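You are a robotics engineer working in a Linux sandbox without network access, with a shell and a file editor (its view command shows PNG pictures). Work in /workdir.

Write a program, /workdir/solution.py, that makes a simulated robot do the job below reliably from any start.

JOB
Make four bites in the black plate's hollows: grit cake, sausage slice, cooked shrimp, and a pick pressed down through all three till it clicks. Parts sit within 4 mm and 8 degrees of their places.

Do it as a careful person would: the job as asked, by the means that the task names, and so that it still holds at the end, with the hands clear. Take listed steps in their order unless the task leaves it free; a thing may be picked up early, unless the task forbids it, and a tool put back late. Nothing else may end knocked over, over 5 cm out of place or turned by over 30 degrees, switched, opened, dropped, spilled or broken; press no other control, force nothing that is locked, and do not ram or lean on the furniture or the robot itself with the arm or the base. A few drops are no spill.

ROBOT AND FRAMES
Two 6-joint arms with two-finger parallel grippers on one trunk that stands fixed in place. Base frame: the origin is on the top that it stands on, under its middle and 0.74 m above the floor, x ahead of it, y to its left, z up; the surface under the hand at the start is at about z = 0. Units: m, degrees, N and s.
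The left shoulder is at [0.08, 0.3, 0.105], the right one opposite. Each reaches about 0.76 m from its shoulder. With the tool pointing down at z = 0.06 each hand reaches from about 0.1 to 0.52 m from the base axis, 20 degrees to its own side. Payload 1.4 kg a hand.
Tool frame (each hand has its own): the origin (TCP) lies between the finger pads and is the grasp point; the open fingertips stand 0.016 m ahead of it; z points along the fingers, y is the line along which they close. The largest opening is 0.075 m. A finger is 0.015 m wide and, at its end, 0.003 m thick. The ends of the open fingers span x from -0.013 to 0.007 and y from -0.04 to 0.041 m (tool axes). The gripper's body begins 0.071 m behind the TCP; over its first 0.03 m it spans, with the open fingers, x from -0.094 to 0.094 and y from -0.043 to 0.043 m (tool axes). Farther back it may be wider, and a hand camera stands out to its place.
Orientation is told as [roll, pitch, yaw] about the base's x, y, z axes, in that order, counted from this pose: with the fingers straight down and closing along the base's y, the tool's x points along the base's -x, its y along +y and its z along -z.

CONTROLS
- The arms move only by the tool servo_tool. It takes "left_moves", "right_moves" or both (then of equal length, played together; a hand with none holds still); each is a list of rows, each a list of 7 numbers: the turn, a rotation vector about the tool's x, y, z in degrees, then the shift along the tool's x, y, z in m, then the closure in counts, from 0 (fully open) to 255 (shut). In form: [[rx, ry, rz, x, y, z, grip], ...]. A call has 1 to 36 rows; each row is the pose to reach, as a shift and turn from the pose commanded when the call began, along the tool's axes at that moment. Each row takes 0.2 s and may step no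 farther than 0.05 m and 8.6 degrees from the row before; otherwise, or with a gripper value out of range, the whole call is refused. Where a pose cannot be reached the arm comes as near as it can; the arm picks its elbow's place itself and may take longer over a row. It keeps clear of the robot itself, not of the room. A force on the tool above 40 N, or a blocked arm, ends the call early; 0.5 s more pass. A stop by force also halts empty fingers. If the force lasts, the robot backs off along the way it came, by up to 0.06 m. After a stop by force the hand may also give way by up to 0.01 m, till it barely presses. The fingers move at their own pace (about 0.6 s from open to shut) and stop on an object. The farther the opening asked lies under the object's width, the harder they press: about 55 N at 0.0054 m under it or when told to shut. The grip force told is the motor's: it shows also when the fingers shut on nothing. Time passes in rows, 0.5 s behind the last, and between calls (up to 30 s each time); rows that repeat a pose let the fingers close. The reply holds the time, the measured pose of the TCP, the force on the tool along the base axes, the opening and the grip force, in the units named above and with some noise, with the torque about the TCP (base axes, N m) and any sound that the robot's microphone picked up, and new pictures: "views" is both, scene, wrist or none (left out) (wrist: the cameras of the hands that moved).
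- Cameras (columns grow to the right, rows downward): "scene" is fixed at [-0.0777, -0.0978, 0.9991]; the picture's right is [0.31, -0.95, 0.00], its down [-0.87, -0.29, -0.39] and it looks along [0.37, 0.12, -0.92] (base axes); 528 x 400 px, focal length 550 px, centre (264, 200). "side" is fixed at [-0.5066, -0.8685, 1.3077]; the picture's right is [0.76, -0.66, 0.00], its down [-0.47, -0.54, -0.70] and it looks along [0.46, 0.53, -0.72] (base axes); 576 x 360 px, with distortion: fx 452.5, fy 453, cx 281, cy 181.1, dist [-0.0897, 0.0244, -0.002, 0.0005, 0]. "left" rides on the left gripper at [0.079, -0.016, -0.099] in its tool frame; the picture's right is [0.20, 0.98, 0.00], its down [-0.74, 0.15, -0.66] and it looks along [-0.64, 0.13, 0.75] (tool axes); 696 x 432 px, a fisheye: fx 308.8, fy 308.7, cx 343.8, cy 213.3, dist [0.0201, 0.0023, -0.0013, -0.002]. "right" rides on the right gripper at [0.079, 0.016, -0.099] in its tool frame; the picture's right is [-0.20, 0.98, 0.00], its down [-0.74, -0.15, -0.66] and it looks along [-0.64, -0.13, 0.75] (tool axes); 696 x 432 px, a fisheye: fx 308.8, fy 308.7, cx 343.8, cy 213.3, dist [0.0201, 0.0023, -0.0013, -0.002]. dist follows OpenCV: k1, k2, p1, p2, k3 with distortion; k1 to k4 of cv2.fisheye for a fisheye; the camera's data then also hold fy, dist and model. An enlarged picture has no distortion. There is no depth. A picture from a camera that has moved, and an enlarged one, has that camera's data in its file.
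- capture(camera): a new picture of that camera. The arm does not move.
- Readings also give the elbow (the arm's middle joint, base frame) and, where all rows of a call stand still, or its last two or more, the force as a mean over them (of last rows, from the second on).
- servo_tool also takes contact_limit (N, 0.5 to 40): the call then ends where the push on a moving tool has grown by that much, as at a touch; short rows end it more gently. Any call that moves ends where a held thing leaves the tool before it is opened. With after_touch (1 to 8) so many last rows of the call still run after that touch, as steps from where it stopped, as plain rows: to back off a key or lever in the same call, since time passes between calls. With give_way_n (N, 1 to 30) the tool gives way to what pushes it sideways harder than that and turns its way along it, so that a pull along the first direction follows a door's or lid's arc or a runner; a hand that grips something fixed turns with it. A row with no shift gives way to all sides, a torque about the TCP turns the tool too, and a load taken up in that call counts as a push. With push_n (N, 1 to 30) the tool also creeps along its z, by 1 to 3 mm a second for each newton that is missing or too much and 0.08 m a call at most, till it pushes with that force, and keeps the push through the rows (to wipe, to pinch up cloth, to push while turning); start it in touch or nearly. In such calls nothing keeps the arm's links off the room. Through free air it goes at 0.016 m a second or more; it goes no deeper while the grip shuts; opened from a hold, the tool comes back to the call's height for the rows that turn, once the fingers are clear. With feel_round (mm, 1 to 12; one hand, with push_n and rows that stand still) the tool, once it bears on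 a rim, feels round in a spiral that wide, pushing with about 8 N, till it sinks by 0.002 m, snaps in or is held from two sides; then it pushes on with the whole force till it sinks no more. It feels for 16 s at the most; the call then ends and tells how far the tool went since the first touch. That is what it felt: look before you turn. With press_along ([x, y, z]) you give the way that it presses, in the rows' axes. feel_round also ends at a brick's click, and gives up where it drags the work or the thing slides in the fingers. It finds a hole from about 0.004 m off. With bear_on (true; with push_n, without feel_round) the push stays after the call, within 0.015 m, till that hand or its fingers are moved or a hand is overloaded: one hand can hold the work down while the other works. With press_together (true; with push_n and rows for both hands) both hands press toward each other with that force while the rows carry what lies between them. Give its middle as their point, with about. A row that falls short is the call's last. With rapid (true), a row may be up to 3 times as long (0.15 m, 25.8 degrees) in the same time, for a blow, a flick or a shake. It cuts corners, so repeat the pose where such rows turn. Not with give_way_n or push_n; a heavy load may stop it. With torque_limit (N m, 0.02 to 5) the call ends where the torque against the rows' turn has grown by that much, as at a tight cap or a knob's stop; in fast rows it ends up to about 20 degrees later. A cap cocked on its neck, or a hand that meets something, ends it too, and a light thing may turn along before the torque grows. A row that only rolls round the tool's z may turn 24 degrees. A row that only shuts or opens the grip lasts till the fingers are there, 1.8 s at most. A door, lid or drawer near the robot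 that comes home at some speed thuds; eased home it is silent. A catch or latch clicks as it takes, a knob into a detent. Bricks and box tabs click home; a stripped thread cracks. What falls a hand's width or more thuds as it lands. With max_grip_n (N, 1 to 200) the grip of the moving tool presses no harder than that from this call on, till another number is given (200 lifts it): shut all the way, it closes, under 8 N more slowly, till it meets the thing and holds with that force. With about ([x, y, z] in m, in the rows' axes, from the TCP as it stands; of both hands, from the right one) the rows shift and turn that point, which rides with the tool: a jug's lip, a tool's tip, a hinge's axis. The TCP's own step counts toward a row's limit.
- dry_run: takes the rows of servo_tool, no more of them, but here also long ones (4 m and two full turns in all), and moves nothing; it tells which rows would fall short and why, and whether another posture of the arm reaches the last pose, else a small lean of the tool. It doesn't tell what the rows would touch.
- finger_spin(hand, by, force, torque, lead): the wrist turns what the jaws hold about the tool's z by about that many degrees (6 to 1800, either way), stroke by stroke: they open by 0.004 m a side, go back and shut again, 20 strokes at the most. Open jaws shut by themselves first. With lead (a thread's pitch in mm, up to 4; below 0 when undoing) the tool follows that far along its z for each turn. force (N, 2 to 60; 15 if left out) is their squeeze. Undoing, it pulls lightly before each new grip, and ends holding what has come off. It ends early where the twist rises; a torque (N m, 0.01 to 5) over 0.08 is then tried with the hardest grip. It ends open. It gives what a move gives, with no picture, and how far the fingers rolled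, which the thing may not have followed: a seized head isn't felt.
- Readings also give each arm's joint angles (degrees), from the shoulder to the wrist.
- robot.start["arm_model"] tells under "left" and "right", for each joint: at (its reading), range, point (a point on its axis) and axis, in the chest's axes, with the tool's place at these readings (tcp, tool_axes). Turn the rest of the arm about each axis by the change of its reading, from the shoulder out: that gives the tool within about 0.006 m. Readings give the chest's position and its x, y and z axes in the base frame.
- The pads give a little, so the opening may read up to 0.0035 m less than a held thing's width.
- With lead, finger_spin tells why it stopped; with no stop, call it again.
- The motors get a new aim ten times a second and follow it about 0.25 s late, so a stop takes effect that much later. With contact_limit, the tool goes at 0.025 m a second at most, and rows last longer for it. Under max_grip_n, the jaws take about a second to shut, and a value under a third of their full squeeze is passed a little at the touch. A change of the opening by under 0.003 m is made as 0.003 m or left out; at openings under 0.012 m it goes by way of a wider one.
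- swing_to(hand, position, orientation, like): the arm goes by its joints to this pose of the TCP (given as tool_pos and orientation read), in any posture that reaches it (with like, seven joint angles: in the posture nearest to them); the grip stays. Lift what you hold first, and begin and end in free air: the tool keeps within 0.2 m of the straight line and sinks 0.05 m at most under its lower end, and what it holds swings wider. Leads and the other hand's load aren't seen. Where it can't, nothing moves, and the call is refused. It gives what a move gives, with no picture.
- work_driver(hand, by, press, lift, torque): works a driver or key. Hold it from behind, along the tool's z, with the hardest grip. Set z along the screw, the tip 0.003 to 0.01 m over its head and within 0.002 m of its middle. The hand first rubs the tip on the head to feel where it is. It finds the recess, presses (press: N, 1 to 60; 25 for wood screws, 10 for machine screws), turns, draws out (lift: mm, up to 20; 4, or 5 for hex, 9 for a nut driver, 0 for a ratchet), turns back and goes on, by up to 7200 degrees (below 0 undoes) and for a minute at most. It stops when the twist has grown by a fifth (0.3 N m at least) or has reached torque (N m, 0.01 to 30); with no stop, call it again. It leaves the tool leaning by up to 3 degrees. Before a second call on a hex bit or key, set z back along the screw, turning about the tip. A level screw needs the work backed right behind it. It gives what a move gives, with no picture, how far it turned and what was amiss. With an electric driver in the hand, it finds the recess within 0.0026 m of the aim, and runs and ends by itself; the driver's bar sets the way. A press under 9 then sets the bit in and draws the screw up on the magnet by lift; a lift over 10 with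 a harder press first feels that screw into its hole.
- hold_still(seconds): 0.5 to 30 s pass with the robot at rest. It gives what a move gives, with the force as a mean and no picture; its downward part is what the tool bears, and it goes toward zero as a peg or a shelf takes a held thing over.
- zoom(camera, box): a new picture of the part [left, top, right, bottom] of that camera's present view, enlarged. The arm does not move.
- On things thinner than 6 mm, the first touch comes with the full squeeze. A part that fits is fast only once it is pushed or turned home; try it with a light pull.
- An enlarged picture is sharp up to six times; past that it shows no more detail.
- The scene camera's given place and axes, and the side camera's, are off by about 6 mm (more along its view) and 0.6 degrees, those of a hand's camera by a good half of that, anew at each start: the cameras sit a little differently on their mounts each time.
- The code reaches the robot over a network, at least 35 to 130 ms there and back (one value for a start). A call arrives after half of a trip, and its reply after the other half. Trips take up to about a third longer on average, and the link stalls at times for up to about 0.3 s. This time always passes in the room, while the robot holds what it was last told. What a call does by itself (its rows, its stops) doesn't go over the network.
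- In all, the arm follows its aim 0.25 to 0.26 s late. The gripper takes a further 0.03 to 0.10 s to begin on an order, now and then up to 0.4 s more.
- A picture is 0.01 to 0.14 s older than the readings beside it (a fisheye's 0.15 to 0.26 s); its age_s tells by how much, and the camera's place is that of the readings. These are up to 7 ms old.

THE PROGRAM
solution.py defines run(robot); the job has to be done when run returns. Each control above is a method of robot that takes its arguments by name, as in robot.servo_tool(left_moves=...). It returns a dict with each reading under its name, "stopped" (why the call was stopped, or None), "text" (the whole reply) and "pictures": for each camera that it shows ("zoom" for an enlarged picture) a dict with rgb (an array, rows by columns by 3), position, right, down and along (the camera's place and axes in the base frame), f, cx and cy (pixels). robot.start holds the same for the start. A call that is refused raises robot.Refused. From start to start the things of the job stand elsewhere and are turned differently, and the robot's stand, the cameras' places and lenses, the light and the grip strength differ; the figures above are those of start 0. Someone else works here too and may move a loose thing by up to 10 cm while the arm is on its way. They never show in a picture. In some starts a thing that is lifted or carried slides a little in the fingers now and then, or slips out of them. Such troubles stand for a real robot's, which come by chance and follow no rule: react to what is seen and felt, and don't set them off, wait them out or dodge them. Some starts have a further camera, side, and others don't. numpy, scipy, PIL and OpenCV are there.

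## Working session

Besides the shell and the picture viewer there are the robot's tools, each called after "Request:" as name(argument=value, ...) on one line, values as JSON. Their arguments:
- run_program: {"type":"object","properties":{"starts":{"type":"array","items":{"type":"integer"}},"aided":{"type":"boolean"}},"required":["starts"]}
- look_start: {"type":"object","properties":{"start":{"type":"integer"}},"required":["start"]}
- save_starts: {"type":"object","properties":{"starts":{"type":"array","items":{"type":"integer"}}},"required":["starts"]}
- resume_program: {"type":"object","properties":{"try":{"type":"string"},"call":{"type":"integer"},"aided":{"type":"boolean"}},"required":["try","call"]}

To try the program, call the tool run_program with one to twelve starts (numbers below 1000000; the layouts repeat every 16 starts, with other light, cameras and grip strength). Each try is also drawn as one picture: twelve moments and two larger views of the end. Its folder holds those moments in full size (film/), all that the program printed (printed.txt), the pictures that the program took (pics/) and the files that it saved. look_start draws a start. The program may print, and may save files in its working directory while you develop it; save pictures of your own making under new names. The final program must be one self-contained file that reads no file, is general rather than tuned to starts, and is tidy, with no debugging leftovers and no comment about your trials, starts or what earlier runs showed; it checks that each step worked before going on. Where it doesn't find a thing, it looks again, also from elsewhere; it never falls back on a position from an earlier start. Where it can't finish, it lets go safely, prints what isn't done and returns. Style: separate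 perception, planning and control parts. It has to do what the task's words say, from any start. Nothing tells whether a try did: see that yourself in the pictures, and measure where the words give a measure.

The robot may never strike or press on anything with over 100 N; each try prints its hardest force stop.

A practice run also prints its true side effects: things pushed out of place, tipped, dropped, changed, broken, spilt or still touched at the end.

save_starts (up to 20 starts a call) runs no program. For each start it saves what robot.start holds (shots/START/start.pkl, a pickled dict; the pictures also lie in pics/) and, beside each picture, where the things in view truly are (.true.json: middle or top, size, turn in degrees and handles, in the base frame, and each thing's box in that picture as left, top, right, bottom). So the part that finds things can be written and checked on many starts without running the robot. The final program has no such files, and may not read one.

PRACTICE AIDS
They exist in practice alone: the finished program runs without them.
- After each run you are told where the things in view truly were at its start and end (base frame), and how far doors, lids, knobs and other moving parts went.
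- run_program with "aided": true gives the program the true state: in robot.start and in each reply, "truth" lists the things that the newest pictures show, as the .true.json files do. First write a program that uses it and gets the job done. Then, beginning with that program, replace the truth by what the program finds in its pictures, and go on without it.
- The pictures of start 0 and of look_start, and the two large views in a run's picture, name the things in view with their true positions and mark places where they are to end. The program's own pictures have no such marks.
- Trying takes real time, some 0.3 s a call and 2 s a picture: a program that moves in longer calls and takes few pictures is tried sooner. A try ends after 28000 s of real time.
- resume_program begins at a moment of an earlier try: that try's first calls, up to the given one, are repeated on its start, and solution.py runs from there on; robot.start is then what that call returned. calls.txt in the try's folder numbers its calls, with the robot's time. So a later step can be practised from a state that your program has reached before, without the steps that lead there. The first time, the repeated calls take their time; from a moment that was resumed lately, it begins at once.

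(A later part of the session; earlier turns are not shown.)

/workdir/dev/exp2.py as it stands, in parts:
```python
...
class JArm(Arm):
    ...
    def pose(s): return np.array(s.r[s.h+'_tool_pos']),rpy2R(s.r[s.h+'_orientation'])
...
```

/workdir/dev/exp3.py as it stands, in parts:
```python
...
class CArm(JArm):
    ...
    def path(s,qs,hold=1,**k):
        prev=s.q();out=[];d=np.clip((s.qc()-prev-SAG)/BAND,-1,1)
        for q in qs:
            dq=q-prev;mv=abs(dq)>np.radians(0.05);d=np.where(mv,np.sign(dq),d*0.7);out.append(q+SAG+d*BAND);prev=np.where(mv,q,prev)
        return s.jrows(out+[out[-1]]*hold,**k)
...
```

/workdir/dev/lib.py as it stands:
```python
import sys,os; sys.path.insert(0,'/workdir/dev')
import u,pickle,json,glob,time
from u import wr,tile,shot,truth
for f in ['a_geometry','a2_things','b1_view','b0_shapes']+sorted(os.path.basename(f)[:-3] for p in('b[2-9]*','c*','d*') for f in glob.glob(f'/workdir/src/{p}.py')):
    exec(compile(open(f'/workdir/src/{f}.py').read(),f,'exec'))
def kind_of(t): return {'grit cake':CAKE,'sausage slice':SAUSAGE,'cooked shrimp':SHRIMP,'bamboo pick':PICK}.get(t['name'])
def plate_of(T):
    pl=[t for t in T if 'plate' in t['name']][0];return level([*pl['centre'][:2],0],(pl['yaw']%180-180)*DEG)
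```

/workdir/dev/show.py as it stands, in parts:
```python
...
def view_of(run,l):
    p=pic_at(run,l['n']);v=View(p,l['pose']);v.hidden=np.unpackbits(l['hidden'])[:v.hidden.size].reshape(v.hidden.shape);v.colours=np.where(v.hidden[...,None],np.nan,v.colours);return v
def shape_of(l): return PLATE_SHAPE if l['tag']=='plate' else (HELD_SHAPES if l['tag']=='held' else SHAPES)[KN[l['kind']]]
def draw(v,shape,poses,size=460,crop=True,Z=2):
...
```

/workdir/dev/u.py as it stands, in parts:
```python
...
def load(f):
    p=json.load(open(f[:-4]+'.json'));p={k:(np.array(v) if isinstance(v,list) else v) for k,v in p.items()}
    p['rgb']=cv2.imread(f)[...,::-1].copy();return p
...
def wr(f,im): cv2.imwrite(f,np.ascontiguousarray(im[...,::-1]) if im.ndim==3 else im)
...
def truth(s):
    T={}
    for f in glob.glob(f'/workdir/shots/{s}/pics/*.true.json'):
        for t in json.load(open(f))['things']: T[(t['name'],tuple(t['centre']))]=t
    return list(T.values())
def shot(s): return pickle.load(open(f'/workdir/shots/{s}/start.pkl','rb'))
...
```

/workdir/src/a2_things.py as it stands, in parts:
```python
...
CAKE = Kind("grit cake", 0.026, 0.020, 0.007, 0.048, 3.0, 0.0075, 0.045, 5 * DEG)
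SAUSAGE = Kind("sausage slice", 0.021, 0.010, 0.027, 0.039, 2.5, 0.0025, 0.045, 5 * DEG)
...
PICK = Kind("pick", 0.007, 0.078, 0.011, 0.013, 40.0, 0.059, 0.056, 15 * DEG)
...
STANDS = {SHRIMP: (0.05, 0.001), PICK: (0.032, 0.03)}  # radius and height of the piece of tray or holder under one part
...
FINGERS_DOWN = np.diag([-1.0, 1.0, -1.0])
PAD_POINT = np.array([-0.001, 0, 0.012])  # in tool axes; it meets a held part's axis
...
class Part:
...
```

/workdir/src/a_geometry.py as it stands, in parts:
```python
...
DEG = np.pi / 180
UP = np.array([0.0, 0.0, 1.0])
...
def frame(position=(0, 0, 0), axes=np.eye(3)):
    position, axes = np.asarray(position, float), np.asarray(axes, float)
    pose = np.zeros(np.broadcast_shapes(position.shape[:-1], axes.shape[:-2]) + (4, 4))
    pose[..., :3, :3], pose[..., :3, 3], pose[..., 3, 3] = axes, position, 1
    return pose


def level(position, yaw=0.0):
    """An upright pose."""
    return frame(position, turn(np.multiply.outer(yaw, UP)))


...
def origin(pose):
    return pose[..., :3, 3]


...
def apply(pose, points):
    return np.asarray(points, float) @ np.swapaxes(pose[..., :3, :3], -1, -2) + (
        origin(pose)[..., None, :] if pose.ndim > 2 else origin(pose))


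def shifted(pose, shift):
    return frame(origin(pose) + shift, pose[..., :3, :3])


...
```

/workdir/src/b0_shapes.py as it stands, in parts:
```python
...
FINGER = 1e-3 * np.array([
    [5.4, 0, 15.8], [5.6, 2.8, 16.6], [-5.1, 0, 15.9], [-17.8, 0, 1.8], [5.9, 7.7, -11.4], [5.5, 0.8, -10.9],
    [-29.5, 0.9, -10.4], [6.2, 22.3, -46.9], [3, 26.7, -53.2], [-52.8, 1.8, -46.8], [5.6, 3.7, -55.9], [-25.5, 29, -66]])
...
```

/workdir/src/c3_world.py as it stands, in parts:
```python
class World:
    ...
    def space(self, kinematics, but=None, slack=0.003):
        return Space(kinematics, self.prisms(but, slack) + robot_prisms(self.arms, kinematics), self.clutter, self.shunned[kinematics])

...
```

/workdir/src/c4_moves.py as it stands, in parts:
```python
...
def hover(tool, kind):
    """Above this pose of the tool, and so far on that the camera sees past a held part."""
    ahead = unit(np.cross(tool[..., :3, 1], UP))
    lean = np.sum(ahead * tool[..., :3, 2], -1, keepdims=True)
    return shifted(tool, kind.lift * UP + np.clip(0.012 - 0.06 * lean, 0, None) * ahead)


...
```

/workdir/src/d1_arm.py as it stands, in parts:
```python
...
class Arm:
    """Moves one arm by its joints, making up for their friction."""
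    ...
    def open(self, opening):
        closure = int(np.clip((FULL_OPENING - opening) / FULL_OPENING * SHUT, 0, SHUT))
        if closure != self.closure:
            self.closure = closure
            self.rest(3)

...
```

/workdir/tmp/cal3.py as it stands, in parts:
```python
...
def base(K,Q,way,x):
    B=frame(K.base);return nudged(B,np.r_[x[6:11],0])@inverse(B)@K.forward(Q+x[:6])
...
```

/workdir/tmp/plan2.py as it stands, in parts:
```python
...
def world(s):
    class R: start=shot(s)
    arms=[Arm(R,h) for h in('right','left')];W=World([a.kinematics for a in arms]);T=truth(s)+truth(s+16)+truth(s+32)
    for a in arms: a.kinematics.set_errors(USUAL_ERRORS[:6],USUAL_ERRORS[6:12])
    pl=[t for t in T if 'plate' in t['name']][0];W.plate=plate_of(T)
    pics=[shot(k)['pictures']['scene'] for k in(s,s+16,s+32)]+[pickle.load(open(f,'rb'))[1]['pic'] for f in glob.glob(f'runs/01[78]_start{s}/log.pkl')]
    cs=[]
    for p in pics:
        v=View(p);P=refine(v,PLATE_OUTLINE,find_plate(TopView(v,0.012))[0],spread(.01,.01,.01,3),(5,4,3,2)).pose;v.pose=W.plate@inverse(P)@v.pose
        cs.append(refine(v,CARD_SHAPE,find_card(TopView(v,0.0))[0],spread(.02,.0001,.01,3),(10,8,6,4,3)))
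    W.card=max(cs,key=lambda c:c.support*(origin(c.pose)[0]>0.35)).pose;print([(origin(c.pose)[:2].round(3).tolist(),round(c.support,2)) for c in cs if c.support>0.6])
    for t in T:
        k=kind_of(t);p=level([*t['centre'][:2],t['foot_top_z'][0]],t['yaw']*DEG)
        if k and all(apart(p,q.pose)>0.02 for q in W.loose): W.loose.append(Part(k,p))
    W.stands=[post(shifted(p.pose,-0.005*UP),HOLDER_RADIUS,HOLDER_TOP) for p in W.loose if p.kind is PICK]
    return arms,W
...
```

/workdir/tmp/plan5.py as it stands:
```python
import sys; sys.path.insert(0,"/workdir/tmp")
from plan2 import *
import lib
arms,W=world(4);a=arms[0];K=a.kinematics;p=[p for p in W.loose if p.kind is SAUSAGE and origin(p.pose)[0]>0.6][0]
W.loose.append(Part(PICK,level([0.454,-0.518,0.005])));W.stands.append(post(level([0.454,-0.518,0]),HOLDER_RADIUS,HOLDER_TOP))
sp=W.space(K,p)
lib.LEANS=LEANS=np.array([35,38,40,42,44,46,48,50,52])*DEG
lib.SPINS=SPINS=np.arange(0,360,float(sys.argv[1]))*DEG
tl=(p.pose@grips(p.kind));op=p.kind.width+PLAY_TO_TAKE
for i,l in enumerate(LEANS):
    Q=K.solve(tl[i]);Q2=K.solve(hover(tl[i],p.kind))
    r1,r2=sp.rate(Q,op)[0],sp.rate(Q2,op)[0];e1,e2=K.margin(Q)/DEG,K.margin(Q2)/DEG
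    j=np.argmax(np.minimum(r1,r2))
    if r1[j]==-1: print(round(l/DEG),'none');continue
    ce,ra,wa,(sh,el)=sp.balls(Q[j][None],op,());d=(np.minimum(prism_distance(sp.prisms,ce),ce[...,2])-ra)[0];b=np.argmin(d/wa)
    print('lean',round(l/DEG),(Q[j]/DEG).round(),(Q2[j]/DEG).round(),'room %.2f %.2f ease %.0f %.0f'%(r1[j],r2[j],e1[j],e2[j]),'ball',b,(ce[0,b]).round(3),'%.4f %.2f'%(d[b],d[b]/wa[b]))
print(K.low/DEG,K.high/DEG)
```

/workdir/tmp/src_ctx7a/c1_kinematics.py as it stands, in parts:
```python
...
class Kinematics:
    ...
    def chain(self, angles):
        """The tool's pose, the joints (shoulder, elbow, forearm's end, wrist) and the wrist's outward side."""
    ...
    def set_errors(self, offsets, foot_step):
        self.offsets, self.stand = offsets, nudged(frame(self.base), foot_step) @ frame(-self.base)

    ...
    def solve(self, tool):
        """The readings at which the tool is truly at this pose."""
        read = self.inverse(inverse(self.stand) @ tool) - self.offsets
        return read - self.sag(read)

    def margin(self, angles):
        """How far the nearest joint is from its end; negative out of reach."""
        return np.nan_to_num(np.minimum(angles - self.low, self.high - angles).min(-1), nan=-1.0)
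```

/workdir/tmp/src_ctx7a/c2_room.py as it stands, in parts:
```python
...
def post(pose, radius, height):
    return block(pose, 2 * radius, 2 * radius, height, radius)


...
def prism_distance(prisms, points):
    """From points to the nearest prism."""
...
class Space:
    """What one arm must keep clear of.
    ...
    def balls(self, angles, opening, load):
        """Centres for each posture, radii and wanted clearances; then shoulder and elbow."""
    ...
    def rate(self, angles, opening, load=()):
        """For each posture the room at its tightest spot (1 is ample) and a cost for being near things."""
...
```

```bash
cd /workdir && cat > tmp/near.py <<'E'
import sys; sys.path.insert(0,"/workdir/dev")
from lib import *
for s in (11,15):
    L=[l for l in pickle.load(open(f'runs/041_start{s}/log.pkl','rb')) if l['tag']=='near'][0]['out']
    print(s,len(L),Counter(o[7] and o[7][1] for o in L))
    D={}
    for o in L: D.setdefault((round(o[2]/DEG),round(o[3]/DEG)),{})[o[4]]=o
    for k,v in D.items():
        if 0 in v and v[0][6]>-0.3:
            print(k,(v[0][5]/DEG).round(),' | '.join('h%.2f room %.2f %s'%(h,o[6],'ok' if not o[7] else '%d %s %.3f'%(o[7][0],o[7][1][-8:],o[7][2])) for h,o in v.items()))
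E
python tmp/near.py
```

```text
11 433 Counter({"the arm would meet the robot's body": 371, None: 62})
(-35, 40) [  2.   4. 130.  77. -19.  34.] h0.00 room -0.01 ok | h0.02 room -0.04 ok | h0.04 room -0.14 ok
(-35, 220) [-101.   -0.  133.   76.   22.  -33.] h0.00 room -0.13 6 t's body 0.007 | h0.02 room -0.37 6 t's body 0.003 | h0.04 room -0.48 7 t's body 0.009
(-35, 260) [-77.  12. 120.  82.  14. -18.] h0.00 room -0.17 8 t's body 0.009 | h0.02 room 1.15 8 t's body 0.008 | h0.04 room 1.36 ok
(-35, 280) [-66.  15. 116.  84.   9. -11.] h0.00 room 0.35 ok | h0.02 room 0.77 ok | h0.04 room 0.81 ok
(-28, 40) [ -1.  -4. 132.  76. -17.  39.] h0.00 room 0.01 ok | h0.02 room -0.30 ok | h0.04 room -0.31 ok
(-28, 220) [-97.  -8. 135.  75.  19. -39.] h0.00 room -0.26 6 t's body 0.005 | h0.02 room -0.60 7 t's body 0.013 | h0.04 room -0.60 7 t's body 0.005
(-28, 240) [-86.  -1. 128.  77.  16. -30.] h0.00 room -0.06 7 t's body 0.009 | h0.02 room 0.32 8 t's body 0.017 | h0.04 room 0.32 8 t's body 0.008
(-28, 260) [-75.   4. 123.  79.  12. -21.] h0.00 room 0.02 8 t's body 0.012 | h0.02 room 1.27 8 t's body 0.009 | h0.04 room 1.25 ok
(-28, 280) [-65.   8. 120.  81.   8. -12.] h0.00 room 0.63 ok | h0.02 room 0.68 8 t's body 0.003 | h0.04 room 0.78 ok
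(-28, 300) [-54.  10. 118.  82.   3.  -4.] h0.00 room -0.24 ok | h0.02 room 0.08 ok | h0.04 room 0.17 ok
(-20, 40) [ -6. -13. 135.  75. -13.  46.] h0.00 room -0.30 ok | h0.02 room -0.57 8 t's body 0.007 | h0.04 room -0.48 ok
(-20, 240) [-82. -10. 131.  75.  13. -35.] h0.00 room 0.20 7 t's body 0.009 | h0.02 room -0.01 8 t's body 0.015 | h0.04 room 0.07 8 t's body 0.005
(-20, 260) [-73.  -5. 127.  76.   9. -25.] h0.00 room 0.27 8 t's body 0.016 | h0.02 room 0.90 8 t's body 0.010 | h0.04 room 0.95 ok
(-20, 280) [-63.  -1. 124.  77.   6. -15.] h0.00 room 0.47 8 t's body 0.003 | h0.02 room 0.56 8 t's body 0.003 | h0.04 room 0.73 8 t's body 0.004
(-20, 300) [-54.   1. 122.  78.   3.  -5.] h0.00 room -0.28 ok | h0.02 room -0.19 ok | h0.04 room -0.02 ok
(-10, 240) [-75. -21. 134.  74.   7. -43.] h0.00 room -0.22 7 t's body 0.006 | h0.02 room -0.40 8 t's body 0.014 | h0.04 room -0.23 8 t's body 0.004
(-10, 260) [-68. -16. 131.  74.   6. -30.] h0.00 room 0.56 8 t's body 0.020 | h0.02 room 0.42 8 t's body 0.011 | h0.04 room 0.55 ok
(-10, 280) [-60. -12. 129.  74.   4. -18.] h0.00 room 0.30 8 t's body 0.010 | h0.02 room 0.44 8 t's body 0.006 | h0.04 room 0.67 8 t's body 0.004
(0, 0) [-34. -25. 135.  72.   0.  36.] h0.00 room -0.16 6 t's body 0.016 | h0.02 room -0.06 7 t's body 0.014 | h0.04 room 0.16 ok
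(0, 260) [-61. -27. 135.  73.   0. -37.] h0.00 room 0.08 8 t's body 0.022 | h0.02 room -0.05 8 t's body 0.012 | h0.04 room 0.13 8 t's body 0.004
(0, 280) [-56. -24. 134.  71.   0. -22.] h0.00 room 0.16 8 t's body 0.015 | h0.02 room 0.39 8 t's body 0.009 | h0.04 room 0.64 8 t's body 0.004
(7, 0) [-40. -33. 137.  72.   5.  41.] h0.00 room -0.01 6 t's body 0.020 | h0.02 room -0.13 8 t's body 0.008 | h0.04 room 0.08 8 t's body 0.003
(7, 260) [-54. -34. 137.  73.  -5. -44.] h0.00 room -0.24 8 t's body 0.022 | h0.02 room -0.37 8 t's body 0.011 | h0.04 room -0.14 8 t's body 0.005
(7, 280) [-52. -33. 137.  71.  -3. -26.] h0.00 room -0.11 8 t's body 0.019 | h0.02 room 0.21 8 t's body 0.011 | h0.04 room 0.57 8 t's body 0.004
(15, 280) [-45. -42. 140.  71.  -8. -32.] h0.00 room -0.29 8 t's body 0.022 | h0.02 room -0.03 8 t's body 0.013 | h0.04 room 0.22 8 t's body 0.004
15 211 Counter({"the arm would meet the robot's body": 211})
(-35, 80) [110.   0. 133.  79.  16. -23.] h0.00 room -0.24 6 t's body 0.025 | h0.02 room -0.55 6 t's body 0.013 | h0.04 room -0.72 7 t's body 0.004
(-35, 220) [-161.    7.  125.   81.  -14.   19.] h0.00 room 0.34 6 t's body 0.045 | h0.02 room 0.53 6 t's body 0.057 | h0.04 room 0.54 6 t's body 0.059
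(-35, 240) [-147.    2.  130.   80.  -18.   25.] h0.00 room 0.27 6 t's body 0.050 | h0.02 room -0.07 6 t's body 0.062 | h0.04 room -0.32 6 t's body 0.064
(-28, 220) [-162.   -2.  128.   80.  -13.   22.] h0.00 room 0.52 6 t's body 0.049 | h0.02 room 0.51 6 t's body 0.057 | h0.04 room 0.28 6 t's body 0.058
(-28, 240) [-150.   -6.  133.   79.  -17.   29.] h0.00 room -0.08 6 t's body 0.055 | h0.02 room -0.39 6 t's body 0.063 | h0.04 room -0.54 6 t's body 0.064
(-20, 220) [-165.  -11.  132.   78.  -11.   26.] h0.00 room 0.32 6 t's body 0.052 | h0.02 room 0.12 6 t's body 0.058 | h0.04 room -0.03 6 t's body 0.051
(-10, 220) [-170.  -24.  135.   77.   -8.   31.] h0.00 room -0.18 6 t's body 0.058 | h0.02 room -0.37 6 t's body 0.060 | h0.04 room -0.43 7 t's body 0.046
```

```bash
cd /workdir && cat > tmp/near2.py <<'E'
import sys; sys.path.insert(0,"/workdir/dev")
from lib import *
from scipy.optimize import differential_evolution
class R: start=shot(11)
K=Arm(R,'right').kinematics
L=[l for l in pickle.load(open(f'runs/041_start11/log.pkl','rb')) if l['tag']=='near'][0]['out']
Q=np.array([o[5] for o in L]);bad=np.array([o[7] is not None for o in L]);row=np.array([o[7][0] if o[7] else 9 for o in L]);sh=np.array([o[7][2] if o[7] else 0 for o in L])
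tool,J,outw=K.chain(Q)
keep=(row>=8)
print(keep.sum(),bad[keep].sum())
def seg(p,a,b):
    u=b-a;t=np.clip(np.sum((p-a)*u,-1)/np.sum(u*u,-1),0,1);return np.linalg.norm(p-a-t[...,None]*u,axis=-1)
cam=apply(tool,np.array([[0.088,0.016,-0.108]]))[:,0]
du=seg(cam,J[0],J[1]);df=seg(cam,K.base+0*cam,K.base+0.1*UP+0*cam)
K.set_errors(np.zeros(6),np.zeros(6));K.true=lambda q:q
ce,ra,wa,(s_,e_)=Space(K,[]).balls(Q,0.057,())
dfoot=seg(ce,K.base[None,None]+0*ce,K.base+0.07*UP+0*ce)-ra;dup=seg(ce[:,:-4],s_[:,None],e_[:,None])-ra[:-4]
for i in np.where(keep)[0][np.argsort(du[keep])]:
    if du[i]<0.125 or bad[i]: print((Q[i]/DEG).round(),'h %.2f'%L[i][4],'cam-upper %.0f cam-foot %.0f camz %.0f'%(du[i]*1e3,df[i]*1e3,cam[i,2]*1e3),'foot',dfoot[i].argmin(),round(dfoot[i].min()*1e3),'up',dup[i].argmin(),round(dup[i].min()*1e3),'BAD %.0f'%(sh[i]*1e3) if bad[i] else '')
E
python tmp/near2.py | awk 'NR==1 || NR%2==0' | head -70
```

```text
185 123
[-44. -14. 120.  86.  -0.   5.] h 0.04 cam-upper 41 cam-foot 99 camz 190 foot 0 98 up 31 21 BAD 14
[-50. -26. 125.  83.   0.  -8.] h 0.04 cam-upper 48 cam-foot 86 camz 176 foot 31 94 up 31 28 BAD 12
[-36. -15. 121.  86.  -2.  17.] h 0.04 cam-upper 49 cam-foot 101 camz 190 foot 0 88 up 31 29 BAD 7
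[-44.  -4. 115.  90.  -1.   5.] h 0.04 cam-upper 52 cam-foot 120 camz 201 foot 0 98 up 31 32 
[-52. -15. 120.  86.   2.  -6.] h 0.04 cam-upper 55 cam-foot 105 camz 190 foot 13 96 up 31 35 
[-44.  10. 117.  82.  -1.   5.] h 0.00 cam-upper 55 cam-foot 106 camz 161 foot 0 98 up 31 35 
[-44.   8. 115.  87.  -1.   4.] h 0.02 cam-upper 56 cam-foot 119 camz 181 foot 0 99 up 31 36 
[-53.  -1. 119.  83.   3.  -5.] h 0.02 cam-upper 58 cam-foot 106 camz 176 foot 13 96 up 31 38 
[-33.   4. 113.  93.  -5.  13.] h 0.04 cam-upper 59 cam-foot 135 camz 206 foot 0 88 up 31 39 
[-53.  -4. 116.  90.   3.  -5.] h 0.04 cam-upper 62 cam-foot 125 camz 201 foot 13 96 up 31 42 
[-25.  -2. 126.  77.  -8.  25.] h 0.00 cam-upper 62 cam-foot 93 camz 155 foot 0 79 up 31 42 BAD 20
[-44.  15. 112.  90.  -1.   4.] h 0.02 cam-upper 62 cam-foot 134 camz 183 foot 0 99 up 31 42 
[-44.  18. 113.  85.  -1.   4.] h 0.00 cam-upper 63 cam-foot 123 camz 163 foot 0 99 up 31 43 
[-54.   7. 115.  87.   3.  -4.] h 0.02 cam-upper 64 cam-foot 123 camz 181 foot 13 96 up 31 44 
[-25.  -5. 123.  82.  -8.  25.] h 0.02 cam-upper 65 cam-foot 106 camz 175 foot 0 79 up 31 45 
[-23.   4. 120.  85. -10.  22.] h 0.02 cam-upper 66 cam-foot 118 camz 180 foot 0 79 up 31 46 
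[-21.  14. 119.  83. -11.  19.] h 0.00 cam-upper 67 cam-foot 117 camz 162 foot 0 79 up 31 47 
[-56. -24. 134.  71.   0. -22.] h 0.00 cam-upper 68 cam-foot 78 camz 131 foot 31 74 up 30 47 BAD 15
[-23.   1. 116.  91. -10.  22.] h 0.04 cam-upper 69 cam-foot 136 camz 205 foot 0 79 up 31 49 
[-25.  -8. 119.  89.  -8.  25.] h 0.04 cam-upper 69 cam-foot 125 camz 200 foot 0 79 up 31 49 
[-52. -33. 137.  71.  -3. -26.] h 0.00 cam-upper 70 cam-foot 75 camz 119 foot 31 68 up 30 41 BAD 19
[-55.  17. 114.  85.   4.  -3.] h 0.00 cam-upper 70 cam-foot 127 camz 163 foot 13 97 up 31 50 
[-56. -26. 130.  77.   0. -23.] h 0.02 cam-upper 72 cam-foot 88 camz 151 foot 19 84 up 31 52 BAD 9
[-52. -34. 133.  76.  -3. -26.] h 0.02 cam-upper 73 cam-foot 83 camz 139 foot 19 78 up 30 49 BAD 11
[-63.  -1. 124.  77.   6. -15.] h 0.00 cam-upper 73 cam-foot 103 camz 156 foot 13 86 up 31 53 BAD 3
[-45. -42. 140.  71.  -8. -32.] h 0.00 cam-upper 74 cam-foot 76 camz 104 foot 30 61 up 30 36 BAD 22
[-63.  -4. 121.  83.   6. -15.] h 0.02 cam-upper 76 cam-foot 116 camz 176 foot 13 86 up 31 56 BAD 3
[-10.   7. 122.  85. -15.  27.] h 0.02 cam-upper 77 cam-foot 128 camz 182 foot 0 74 up 31 57 
[-40. -35. 128.  83.   5.  41.] h 0.04 cam-upper 77 cam-foot 96 camz 164 foot 4 75 up 9 46 BAD 3
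[-12.   2. 127.  78. -13.  30.] h 0.00 cam-upper 78 cam-foot 109 camz 159 foot 2 73 up 31 58 
[-56. -27. 125.  83.   0. -23.] h 0.04 cam-upper 78 cam-foot 105 camz 176 foot 15 84 up 31 58 BAD 4
[-65.   5. 117.  86.   8. -13.] h 0.02 cam-upper 79 cam-foot 129 camz 181 foot 13 86 up 31 59 BAD 3
[-12. -56. 136.  87. -32. -62.] h 0.04 cam-upper 79 cam-foot 87 camz 104 foot 22 60 up 22 35 BAD 14
[-12.  -1. 124.  83. -13.  30.] h 0.02 cam-upper 80 cam-foot 121 camz 179 foot 2 73 up 9 59 
[-45. -43. 130.  82.  -9. -32.] h 0.04 cam-upper 80 cam-foot 91 camz 149 foot 19 78 up 22 51 BAD 4
[-25. -54. 134.  84. -23. -49.] h 0.04 cam-upper 81 cam-foot 87 camz 118 foot 19 66 up 22 39 BAD 8
[-66.  15. 116.  84.   9. -11.] h 0.00 cam-upper 81 cam-foot 131 camz 163 foot 13 87 up 31 61 
[-48. -42. 130.  83.  11.  49.] h 0.04 cam-upper 81 cam-foot 92 camz 149 foot 6 70 up 9 38 BAD 9
[-15.  -7. 130.  76. -11.  35.] h 0.00 cam-upper 82 cam-foot 104 camz 154 foot 9 70 up 9 54 
[-71. -49. 133.  87.  27.  70.] h 0.04 cam-upper 83 cam-foot 91 camz 118 foot 9 59 up 9 27 BAD 17
[-58. -47. 131.  84.  19.  58.] h 0.04 cam-upper 84 cam-foot 91 camz 134 foot 9 66 up 9 32 BAD 14
[  2.   4. 130.  77. -19.  34.] h 0.00 cam-upper 86 cam-foot 116 camz 161 foot 9 59 up 9 49 
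[-21. -18. 133.  74.  -6.  42.] h 0.00 cam-upper 88 cam-foot 101 camz 143 foot 9 60 up 9 43 
[  2.  -3. 125.  90. -19.  34.] h 0.04 cam-upper 91 cam-foot 145 camz 206 foot 4 70 up 9 40 
[ -1.  -4. 132.  76. -17.  39.] h 0.00 cam-upper 92 cam-foot 116 camz 159 foot 9 54 up 9 42 
[-77.  12. 120.  82.  14. -18.] h 0.00 cam-upper 93 cam-foot 134 camz 163 foot 13 79 up 31 73 BAD 9
[-77.   9. 118.  87.  14. -18.] h 0.02 cam-upper 93 cam-foot 145 camz 183 foot 13 79 up 31 73 BAD 8
[ -1.  -8. 130.  82. -17.  39.] h 0.02 cam-upper 95 cam-foot 127 camz 179 foot 9 59 up 9 35 
[-77.   5. 115.  93.  14. -18.] h 0.04 cam-upper 96 cam-foot 160 camz 208 foot 13 79 up 15 72 
[-72.  -7. 124.  82.   9. -25.] h 0.02 cam-upper 96 cam-foot 128 camz 176 foot 13 78 up 22 67 BAD 10
[-21. -22. 125.  86.  -6.  42.] h 0.04 cam-upper 96 cam-foot 127 camz 188 foot 2 72 up 9 44 
[ 14.  -8. 135.  81. -23.  42.] h 0.02 cam-upper 98 cam-foot 129 camz 180 foot 9 39 up 9 20 BAD 11
[-68. -18. 128.  79.   6. -31.] h 0.02 cam-upper 99 cam-foot 119 camz 165 foot 15 77 up 22 55 BAD 11
[-30. -30. 132.  79.   0.  51.] h 0.02 cam-upper 99 cam-foot 111 camz 149 foot 9 58 up 9 29 BAD 12
[ -6. -13. 135.  75. -13.  46.] h 0.00 cam-upper 101 cam-foot 117 camz 153 foot 9 49 up 9 35 
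[-38. -34. 138.  74.   6.  59.] h 0.00 cam-upper 101 cam-foot 108 camz 118 foot 9 45 up 9 27 BAD 19
[-61. -28. 131.  78.   0. -38.] h 0.02 cam-upper 102 cam-foot 114 camz 150 foot 22 70 up 22 43 BAD 12
[-68. -20. 123.  86.   6. -31.] h 0.04 cam-upper 104 cam-foot 135 camz 190 foot 15 76 up 19 57 
[-45. -40. 140.  74. -12. -53.] h 0.00 cam-upper 104 cam-foot 112 camz 103 foot 22 47 up 22 30 BAD 21
[-54. -35. 133.  78.  -5. -44.] h 0.02 cam-upper 105 cam-foot 114 camz 139 foot 22 63 up 22 35 BAD 11
[-44. -41. 135.  79. -12. -53.] h 0.02 cam-upper 106 cam-foot 115 camz 123 foot 22 55 up 22 27 BAD 17
[ -6. -19. 127.  88. -13.  46.] h 0.04 cam-upper 109 cam-foot 144 camz 198 foot 6 67 up 9 33 
[-21. -45. 132.  89. -28. -76.] h 0.04 cam-upper 109 cam-foot 123 camz 117 foot 22 57 up 22 23 BAD 17
[-37. -36. 128.  85.   6.  59.] h 0.04 cam-upper 110 cam-foot 123 camz 163 foot 6 67 up 9 31 BAD 10
[-54. -36. 128.  84.  -5. -44.] h 0.04 cam-upper 112 cam-foot 125 camz 164 foot 17 72 up 22 42 BAD 5
[-60. -41. 130.  88.  22.  81.] h 0.04 cam-upper 113 cam-foot 125 camz 133 foot 9 61 up 9 23 BAD 16
[-48. -40. 129.  86.  14.  69.] h 0.04 cam-upper 113 cam-foot 123 camz 148 foot 6 64 up 9 26 BAD 14
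[-86.  -7. 122.  89.  16. -30.] h 0.04 cam-upper 114 cam-foot 159 camz 206 foot 15 73 up 22 53 BAD 8
[-14. -26. 133.  81.  -7.  56.] h 0.02 cam-upper 116 cam-foot 131 camz 162 foot 9 51 up 9 22 BAD 13
```

```bash
cd /workdir && sed -i 's/W.stands=\[post(shifted(p.pose,-0.005\*UP),HOLDER_RADIUS,HOLDER_TOP) for p in W.loose if p.kind is PICK\]/W.stands=[post(level(origin(p.pose)*[1,1,0]),*STANDS[p.kind]) for p in W.loose if p.kind in STANDS]/' tmp/plan2.py && sed -i 's/HOLDER_RADIUS,HOLDER_TOP/*STANDS[PICK]/' tmp/plan5.py && python tmp/plan5.py 2; python - <<'E'
import sys; sys.path.insert(0,"/workdir/dev")
from lib import *
for t in truth(4)+[t for t in truth(20) if 'pick' in t['name']]: print(t['name'],t['centre'],t['yaw'])
p=shot(4)['pictures'];print(p.keys())
a=cv2.resize(p['scene']['rgb'],None,fx=1.6,fy=1.6)
ims=[a]
for s in (4,20,36):
    if 'side' in shot(s)['pictures']: ims.append(cv2.resize(shot(s)['pictures']['side']['rgb'],None,fx=1.78,fy=1.78)[:640]);break
wr('tmp/a.png',np.hstack([i[:640] for i in ims]))
E
```

```text
[([0.536, -0.2], np.float64(0.94)), ([0.536, -0.2], np.float64(0.94)), ([0.539, -0.2], np.float64(0.94)), ([0.536, -0.2], np.float64(0.94))]
lean 35 [-20.  52.  43.  51.  11.  17.] [-20.  52.  32.  61.  11.  17.] room -0.29 -0.24 ease 51 41 ball 10 [ 0.606 -0.422  0.098] -0.0074 -0.29
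lean 38 [-23.  60.  27.  66.  29.  45.] [-23.  67.   4.  83.  29.  45.] room -0.17 0.10 ease 36 15 ball 11 [ 0.601 -0.423  0.118] -0.0043 -0.17
lean 40 [-24.  60.  29.  64.  31.  47.] [-24.  63.  12.  78.  31.  47.] room -0.20 0.14 ease 37 23 ball 31 [ 0.481 -0.536  0.045] -0.0050 -0.20
lean 42 [-25.  61.  27.  67.  35.  51.] [-25.  67.   4.  83.  35.  51.] room -0.26 0.45 ease 35 16 ball 31 [ 0.485 -0.546  0.04 ] -0.0064 -0.26
lean 44 [-26.  61.  27.  66.  38.  53.] [-26.  66.   7.  81.  38.  53.] room -0.21 0.64 ease 35 19 ball 31 [ 0.486 -0.551  0.035] -0.0052 -0.21
lean 46 [-26.  62.  27.  67.  40.  56.] [-26.  67.   7.  81.  40.  56.] room -0.04 0.84 ease 35 19 ball 31 [ 0.488 -0.556  0.03 ] -0.0011 -0.04
lean 48 [-27.  63.  26.  67.  43.  58.] [-27.  68.   4.  83.  43.  58.] room 0.16 1.04 ease 34 16 ball 31 [ 0.491 -0.56   0.025] 0.0041 0.16
lean 50 [-28.  61.  30.  64.  45.  58.] [-27.  63.  15.  76.  45.  57.] room -0.02 0.88 ease 38 25 ball 31 [ 0.49  -0.561  0.019] -0.0005 -0.02
lean 52 [-28.  60.  33.  61.  47.  57.] [-28.  61.  22.  72.  47.  57.] room -0.23 0.72 ease 41 30 ball 31 [ 0.49  -0.561  0.014] -0.0057 -0.23
[-147.996  -88.001  -11.775  -74.215  -87.996 -118.005] [173.004 117.999 161.225 101.785  88.004 117.995]
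long stoneware plate [0.293, -0.161, 0.006] -91.0
grit cake [0.462, 0.164, 0.01] 90.0
sausage slice [0.093, 0.03, 0.005] 29.0
cooked shrimp [0.463, -0.081, 0.011] -85.0
grit cake [0.079, -0.107, 0.01] -98.0
sausage slice [0.336, 0.057, 0.005] 68.0
cooked shrimp [0.458, -0.159, 0.011] 5.0
grit cake [0.607, 0.098, 0.01] 66.0
sausage slice [0.256, -0.571, 0.005] 0.0
cooked shrimp [0.451, -0.235, 0.011] 120.0
grit cake [0.34, 0.175, 0.01] -27.0
sausage slice [0.615, -0.477, 0.005] 44.0
cooked shrimp [0.444, -0.313, 0.011] -165.0
bamboo pick [0.319, -0.491, 0.044] -101.0
bamboo pick [0.364, -0.5, 0.044] -101.0
bamboo pick [0.409, -0.509, 0.044] -101.0
bamboo pick [0.319, -0.491, 0.044] -101.0
bamboo pick [0.364, -0.5, 0.044] -101.0
bamboo pick [0.409, -0.509, 0.044] -101.0
dict_keys(['scene', 'right', 'left', 'side'])
```

View /workdir/tmp/a.png

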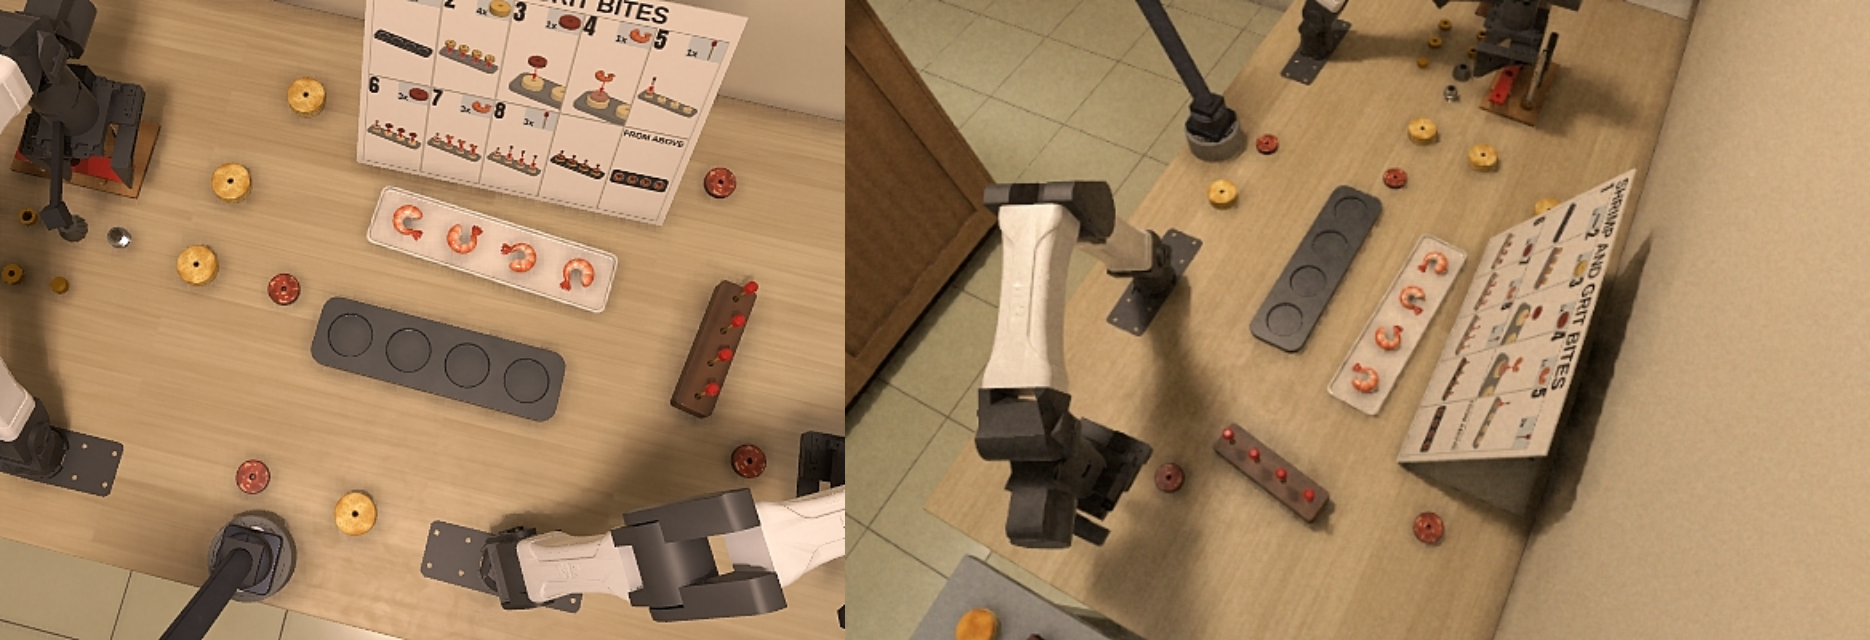

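```bash
cd /workdir && cat > tmp/plan6.py <<'E'
import sys; sys.path.insert(0,"/workdir/tmp")
from plan2 import *
def fam(kind,leans,spins,cants):
    L,S,C=np.meshgrid(leans,spins,cants,indexing='ij');L,S,C=L.ravel(),S.ravel(),C.ravel()
    axes=Rotation.from_euler('ZXY',np.column_stack([S,C,-L])).as_matrix()@FINGERS_DOWN
    lowest=(axes@(FINGER*[1,0,1]-PAD_POINT).T)[...,2,:].min(-1)
    return frame(np.multiply.outer(kind.clearance+0.5*abs(np.sin(C))*kind.width/2-lowest,UP)-axes@PAD_POINT,axes),L,S,C
def study(s,xy,kind,hand):
    arms,W=world(s);a=arms[hand];K=a.kinematics
    p=min([p for p in W.loose if p.kind is kind],key=lambda p:np.linalg.norm(origin(p.pose)[:2]-xy));p.pose=level([*xy,0])
    if s==4: W.loose.append(Part(PICK,level([0.454,-0.518,0.005])));W.stands.append(post(level([0.454,-0.518,0]),*STANDS[PICK]))
    sp=W.space(K,p)
    for play in(0.018,0.010):
      for cant in(0,4,8,12):
        for lift in (0.045,0.025):
          g,L,S,C=fam(kind,np.arange(-48,52,3)*DEG,np.arange(0,360,4)*DEG,np.unique([-cant,cant])*DEG);tl=p.pose@g
          Q=K.solve(tl);Q2=K.solve(shifted(hover(tl,kind),(lift-kind.lift)*UP));op=kind.width+play
          r=np.minimum(sp.rate(Q,op)[0],sp.rate(Q2,op)[0]);e=np.minimum(K.margin(Q),K.margin(Q2));r[(e<4*DEG)|(Q2[:,2]<10*DEG)]=-1;j=r.argmax()
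          ce,ra,wa,_=sp.balls(Q[j][None],op,());d=(np.minimum(prism_distance(sp.prisms,ce),ce[...,2])-ra)[0];b=np.argmin(d/wa)
          print('play',play,'cant',cant,'lift',lift,'room %.2f'%r[j],'n>0.2:',(r>0.2).sum(),'lean %.0f spin %.0f'%(L[j]/DEG,S[j]/DEG),(Q[j]/DEG).round(),'ball',b,'%.4f'%d[b])
if __name__=='__main__':
    study(4,[0.615,-0.477],SAUSAGE,0);study(3,[0.018,0.128],CAKE,1)
E
python tmp/plan6.py; grep -E "MOVE|survey|measure grit|SETBACK|bites" runs/032_start3/trace.txt | sed -n '1,32p' | cut -c1-160
```

```text
[([0.536, -0.2], np.float64(0.94)), ([0.536, -0.2], np.float64(0.94)), ([0.539, -0.2], np.float64(0.94)), ([0.536, -0.2], np.float64(0.94))]
play 0.018 cant 0 lift 0.045 room -0.10 n>0.2: 0 lean 39 spin 28 [-24.  59.  30.  64.  29.  45.] ball 11 -0.0026
play 0.018 cant 0 lift 0.025 room 0.16 n>0.2: 0 lean 48 spin 40 [-27.  63.  26.  67.  43.  58.] ball 31 0.0041
play 0.018 cant 4 lift 0.045 room 0.17 n>0.2: 0 lean 48 spin 44 [-27.  61.  29.  66.  43.  64.] ball 31 0.0042
play 0.018 cant 4 lift 0.025 room 0.47 n>0.2: 1 lean 45 spin 44 [-26.  63.  24.  71.  40.  64.] ball 31 0.0118
play 0.018 cant 8 lift 0.045 room 0.29 n>0.2: 9 lean 42 spin 44 [-25.  58.  33.  64.  36.  64.] ball 0 0.0006
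play 0.018 cant 8 lift 0.025 room 0.30 n>0.2: 12 lean 39 spin 44 [-24.  60.  28.  68.  33.  64.] ball 0 0.0006
play 0.018 cant 12 lift 0.045 room -0.42 n>0.2: 0 lean 33 spin 44 [-22.  57.  33.  65.  25.  64.] ball 0 -0.0008
play 0.018 cant 12 lift 0.025 room -0.42 n>0.2: 0 lean 33 spin 48 [-22.  59.  28.  69.  27.  68.] ball 0 -0.0008
play 0.01 cant 0 lift 0.045 room -0.06 n>0.2: 0 lean -36 spin 224 [ -31.   69.   20.   80.   35. -108.] ball 24 -0.0014
play 0.01 cant 0 lift 0.025 room 0.16 n>0.2: 0 lean 48 spin 40 [-27.  63.  26.  67.  43.  58.] ball 31 0.0041
play 0.01 cant 4 lift 0.045 room 0.19 n>0.2: 0 lean 48 spin 0 [-22.  43.  66.  25.  19.  13.] ball 10 0.0047
play 0.01 cant 4 lift 0.025 room 0.47 n>0.2: 1 lean 45 spin 44 [-26.  63.  24.  71.  40.  64.] ball 31 0.0118
play 0.01 cant 8 lift 0.045 room 0.46 n>0.2: 14 lean 42 spin 44 [-25.  58.  33.  64.  36.  64.] ball 31 0.0116
play 0.01 cant 8 lift 0.025 room 0.57 n>0.2: 18 lean 42 spin 48 [-25.  62.  25.  71.  38.  69.] ball 0 0.0011
play 0.01 cant 12 lift 0.045 room -0.00 n>0.2: 0 lean 30 spin 296 [-16.  54.  38.  58. -15. -47.] ball 13 -0.0000
play 0.01 cant 12 lift 0.025 room -0.00 n>0.2: 0 lean 33 spin 48 [-22.  59.  28.  69.  27.  68.] ball 0 -0.0000
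[([0.445, 0.043], np.float64(0.75)), ([0.438, 0.049], np.float64(0.86)), ([0.442, 0.047], np.float64(0.82))]
play 0.018 cant 0 lift 0.045 room 1.37 n>0.2: 746 lean -21 spin 156 [-136.  -10.  129.   68.   19.  -67.] ball 9 0.0343
play 0.018 cant 0 lift 0.025 room 1.37 n>0.2: 745 lean -21 spin 156 [-136.  -10.  129.   68.   19.  -67.] ball 9 0.0343
play 0.018 cant 4 lift 0.045 room 1.48 n>0.2: 1348 lean 36 spin 292 [-124.  -36.  140.   56.   31.   50.] ball 24 0.0377
play 0.018 cant 4 lift 0.025 room 1.41 n>0.2: 1341 lean 36 spin 292 [-124.  -36.  140.   56.   31.   50.] ball 24 0.0377
play 0.018 cant 8 lift 0.045 room 1.47 n>0.2: 1240 lean 36 spin 292 [-127.  -31.  137.   58.   34.   52.] ball 24 0.0375
play 0.018 cant 8 lift 0.025 room 1.48 n>0.2: 1246 lean 36 spin 292 [-127.  -31.  137.   58.   34.   52.] ball 24 0.0375
play 0.018 cant 12 lift 0.045 room 1.36 n>0.2: 1165 lean 33 spin 288 [-126.  -28.  135.   59.   32.   47.] ball 15 0.0108
play 0.018 cant 12 lift 0.025 room 1.36 n>0.2: 1174 lean 33 spin 288 [-126.  -28.  135.   59.   32.   47.] ball 15 0.0108
play 0.01 cant 0 lift 0.045 room 1.46 n>0.2: 799 lean -21 spin 152 [-137.  -12.  130.   67.   19.  -70.] ball 24 0.0389
play 0.01 cant 0 lift 0.025 room 1.46 n>0.2: 803 lean -21 spin 156 [-136.  -10.  129.   68.   19.  -67.] ball 9 0.0365
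play 0.01 cant 4 lift 0.045 room 1.48 n>0.2: 1470 lean 36 spin 292 [-124.  -36.  140.   56.   31.   50.] ball 24 0.0377
play 0.01 cant 4 lift 0.025 room 1.45 n>0.2: 1468 lean -18 spin 160 [-134.  -13.  130.   66.   18.  -64.] ball 16 0.0119
play 0.01 cant 8 lift 0.045 room 1.49 n>0.2: 1366 lean 36 spin 292 [-127.  -31.  137.   58.   34.   52.] ball 24 0.0373
play 0.01 cant 8 lift 0.025 room 1.49 n>0.2: 1369 lean 36 spin 292 [-127.  -31.  137.   58.   34.   52.] ball 24 0.0373
play 0.01 cant 12 lift 0.045 room 1.42 n>0.2: 1239 lean 36 spin 292 [-129.  -26.  135.   60.   36.   54.] ball 15 0.0114
play 0.01 cant 12 lift 0.025 room 1.43 n>0.2: 1246 lean 33 spin 288 [-126.  -28.  135.   59.   32.   47.] ball 15 0.0117
7 13   measure grit [0.337 0.370 0.000] d [1.9 -0.5 0.0 -0.0] sup 0.93 cand 1.00 vs true [0.1 2.2 0.0] tilt 0
8 13   measure grit [0.316 0.473 0.000] d [2.7 -0.7 0.0 -0.0] sup 0.89 cand 1.00 vs true [-0.3 3.3 0.0] tilt 0
11 13   measure grit [0.188 0.354 0.000] d [-0.9 1.1 0.1 0.0] sup 0.85 cand 0.94 vs true [-0.6 2.3 0.1] tilt 0
21 13   measure grit [0.066 0.145 -0.000] d [3.4 -0.9 -0.1 0.0] sup 0.62 cand 0.65 vs true [-0.6 0.0 -0.1] tilt 0
25 13 survey plate [0.196 0.033 -0.000] -86.6 card [0.443 0.058 0.000] [3, 3, 4, 4] spots 10
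25 13   bites [0, 0, 0, 0] strays []
115 112   measure grit [0.066 0.144 0.000] d [-2.4 5.0 0.4 -0.0] sup 0.85 cand 0.84 vs true [-0.5 0.3 0.4] tilt 0
115 112 MOVE grit cake left [0.337 0.370 0.000] -> 3 cost 0.0 lean 7
121 129   measure grit [0.336 0.370 -0.000] d [-0.9 -0.3 -0.5 -0.0] sup 0.92 cand 0.93 vs true [0.4 1.3 -0.5] tilt 0
139 156   measure grit [0.203 -0.084 0.006] d [-0.4 0.4 -0.1 0.0] sup 0.85 cand 0.00 vs true [0.4 -1.3 -0.1] tilt 0
139 156 MOVE grit cake left [0.316 0.473 0.000] -> 2 cost 0.3 lean 0
143 164   measure grit [0.315 0.472 -0.001] d [-0.6 -0.9 -0.9 0.0] sup 0.93 cand 0.89 vs true [-0.3 1.3 -0.3] tilt 0
159 187   measure grit [0.198 -0.005 0.006] d [-0.8 0.9 0.1 -0.0] sup 0.91 cand 0.00 vs true [-0.0 -0.8 0.1] tilt 0
159 187 MOVE grit cake left [0.188 0.354 0.000] -> 0 cost 0.5 lean 10
163 195   measure grit [0.186 0.353 -0.000] d [-1.1 -0.8 -0.2 0.0] sup 0.92 cand 0.85 vs true [0.4 0.1 0.8] tilt 0
180 222   measure grit [0.188 0.150 0.007] d [-0.1 -0.5 0.1 0.0] sup 0.92 cand 0.00 vs true [-0.3 0.8 0.1] tilt 0
180 222 MOVE grit cake left [0.066 0.144 0.000] -> 1 cost 1.2 lean 10
184 228   measure grit [0.052 0.146 0.000] d [-14.2 1.8 0.0 -0.0] sup 0.02 cand 0.85 vs true [-6.8 37.3 1.0] tilt 0
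184 228 SETBACK a grit cake is no longer where it was
189 235   measure grit [0.189 0.149 0.007] d [-0.1 -0.5 -0.0 -0.0] sup 0.15 cand 0.00 vs true [0.2 0.7 0.1] tilt 0
190 235   measure grit [0.197 -0.005 0.007] d [-0.1 -0.2 0.0 0.0] sup 0.91 cand 0.00 vs true [0.2 -0.9 0.1] tilt 0
191 235   measure grit [0.202 -0.084 0.007] d [-0.3 0.0 0.0 0.0] sup 0.90 cand 0.00 vs true [0.3 -1.6 -0.1] tilt 0
193 235   measure grit [0.015 0.137 -0.000] d [-0.5 -1.1 -0.1 0.0] sup 0.91 cand 1.00 vs true [-0.5 -0.4 -0.1] tilt 0
209 235 survey plate [0.196 0.033 -0.000] -86.6 card [0.443 0.058 0.000] [1, 4, 4, 4] spots 12
209 235   bites [0, 0, 1, 1] strays []
225 257   measure grit [0.192 0.154 0.002] d [3.7 3.7 2.3 -0.0] sup 0.62 cand 0.77 vs true [-4.6 4.6 -4.7] tilt 0
240 285   measure grit [0.190 0.147 0.000] d [1.6 -2.8 0.2 -0.0] sup 0.91 cand 1.00 vs true [1.8 2.1 -6.8] tilt 0
240 285 SETBACK a grit cake lies out of reach
245 294   measure grit [0.197 -0.005 0.007] d [-0.1 -0.4 0.0 0.0] sup 0.91 cand 0.00 vs true [0.3 -0.9 0.1] tilt 0
246 294   measure grit [0.202 -0.084 0.007] d [-0.3 -0.1 0.0 0.0] sup 0.90 cand 0.00 vs true [0.5 -1.6 -0.1] tilt 0
248 294   measure grit [0.015 0.137 -0.000] d [-0.5 -1.1 -0.1 0.0] sup 0.91 cand 1.00 vs true [-0.4 -0.4 -0.1] tilt 0
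264 294 survey plate [0.196 0.033 -0.000] -86.6 card [0.443 0.058 0.000] [2, 4, 4, 4] spots 12
```

```bash
cd /workdir && sed -n '184,190p' runs/032_start3/calls.txt; ls runs/032_start3/pics | grep scene.png; python - <<'E'
import sys; sys.path.insert(0,"/workdir/dev")
from show import *
run='/workdir/runs/032_start3';L=pickle.load(open(run+'/log.pkl','rb'))
fs=sorted(glob.glob(run+'/pics/*_scene.png'))
ims=[cv2.resize(cv2.imread(f)[...,::-1],(607,460)) for f in fs[3:5]]
for l in L:
    if l['n']==189 and 'result' in l: ims.append(draw(view_of(run,l),shape_of(l),[l['prior'],l['result']],crop=False))
wr('tmp/a.png',np.hstack(ims))
E
```

```text
184 227.8 s zoom
185 228.8 s servo_tool
186 229.2 s dry_run
187 235.2 s servo_tool
188 235.2 s capture
189 236.5 s zoom
190 236.6 s zoom
000_scene.png
007_scene.png
058_scene.png
088_scene.png
093_scene.png
108_scene.png
123_scene.png
216_scene.png
241_scene.png
247_scene.png
251_scene.png
257_scene.png
261_scene.png
267_scene.png
272_scene.png
293_scene.png
314_scene.png
335_scene.png
358_scene.png
380_scene.png
```

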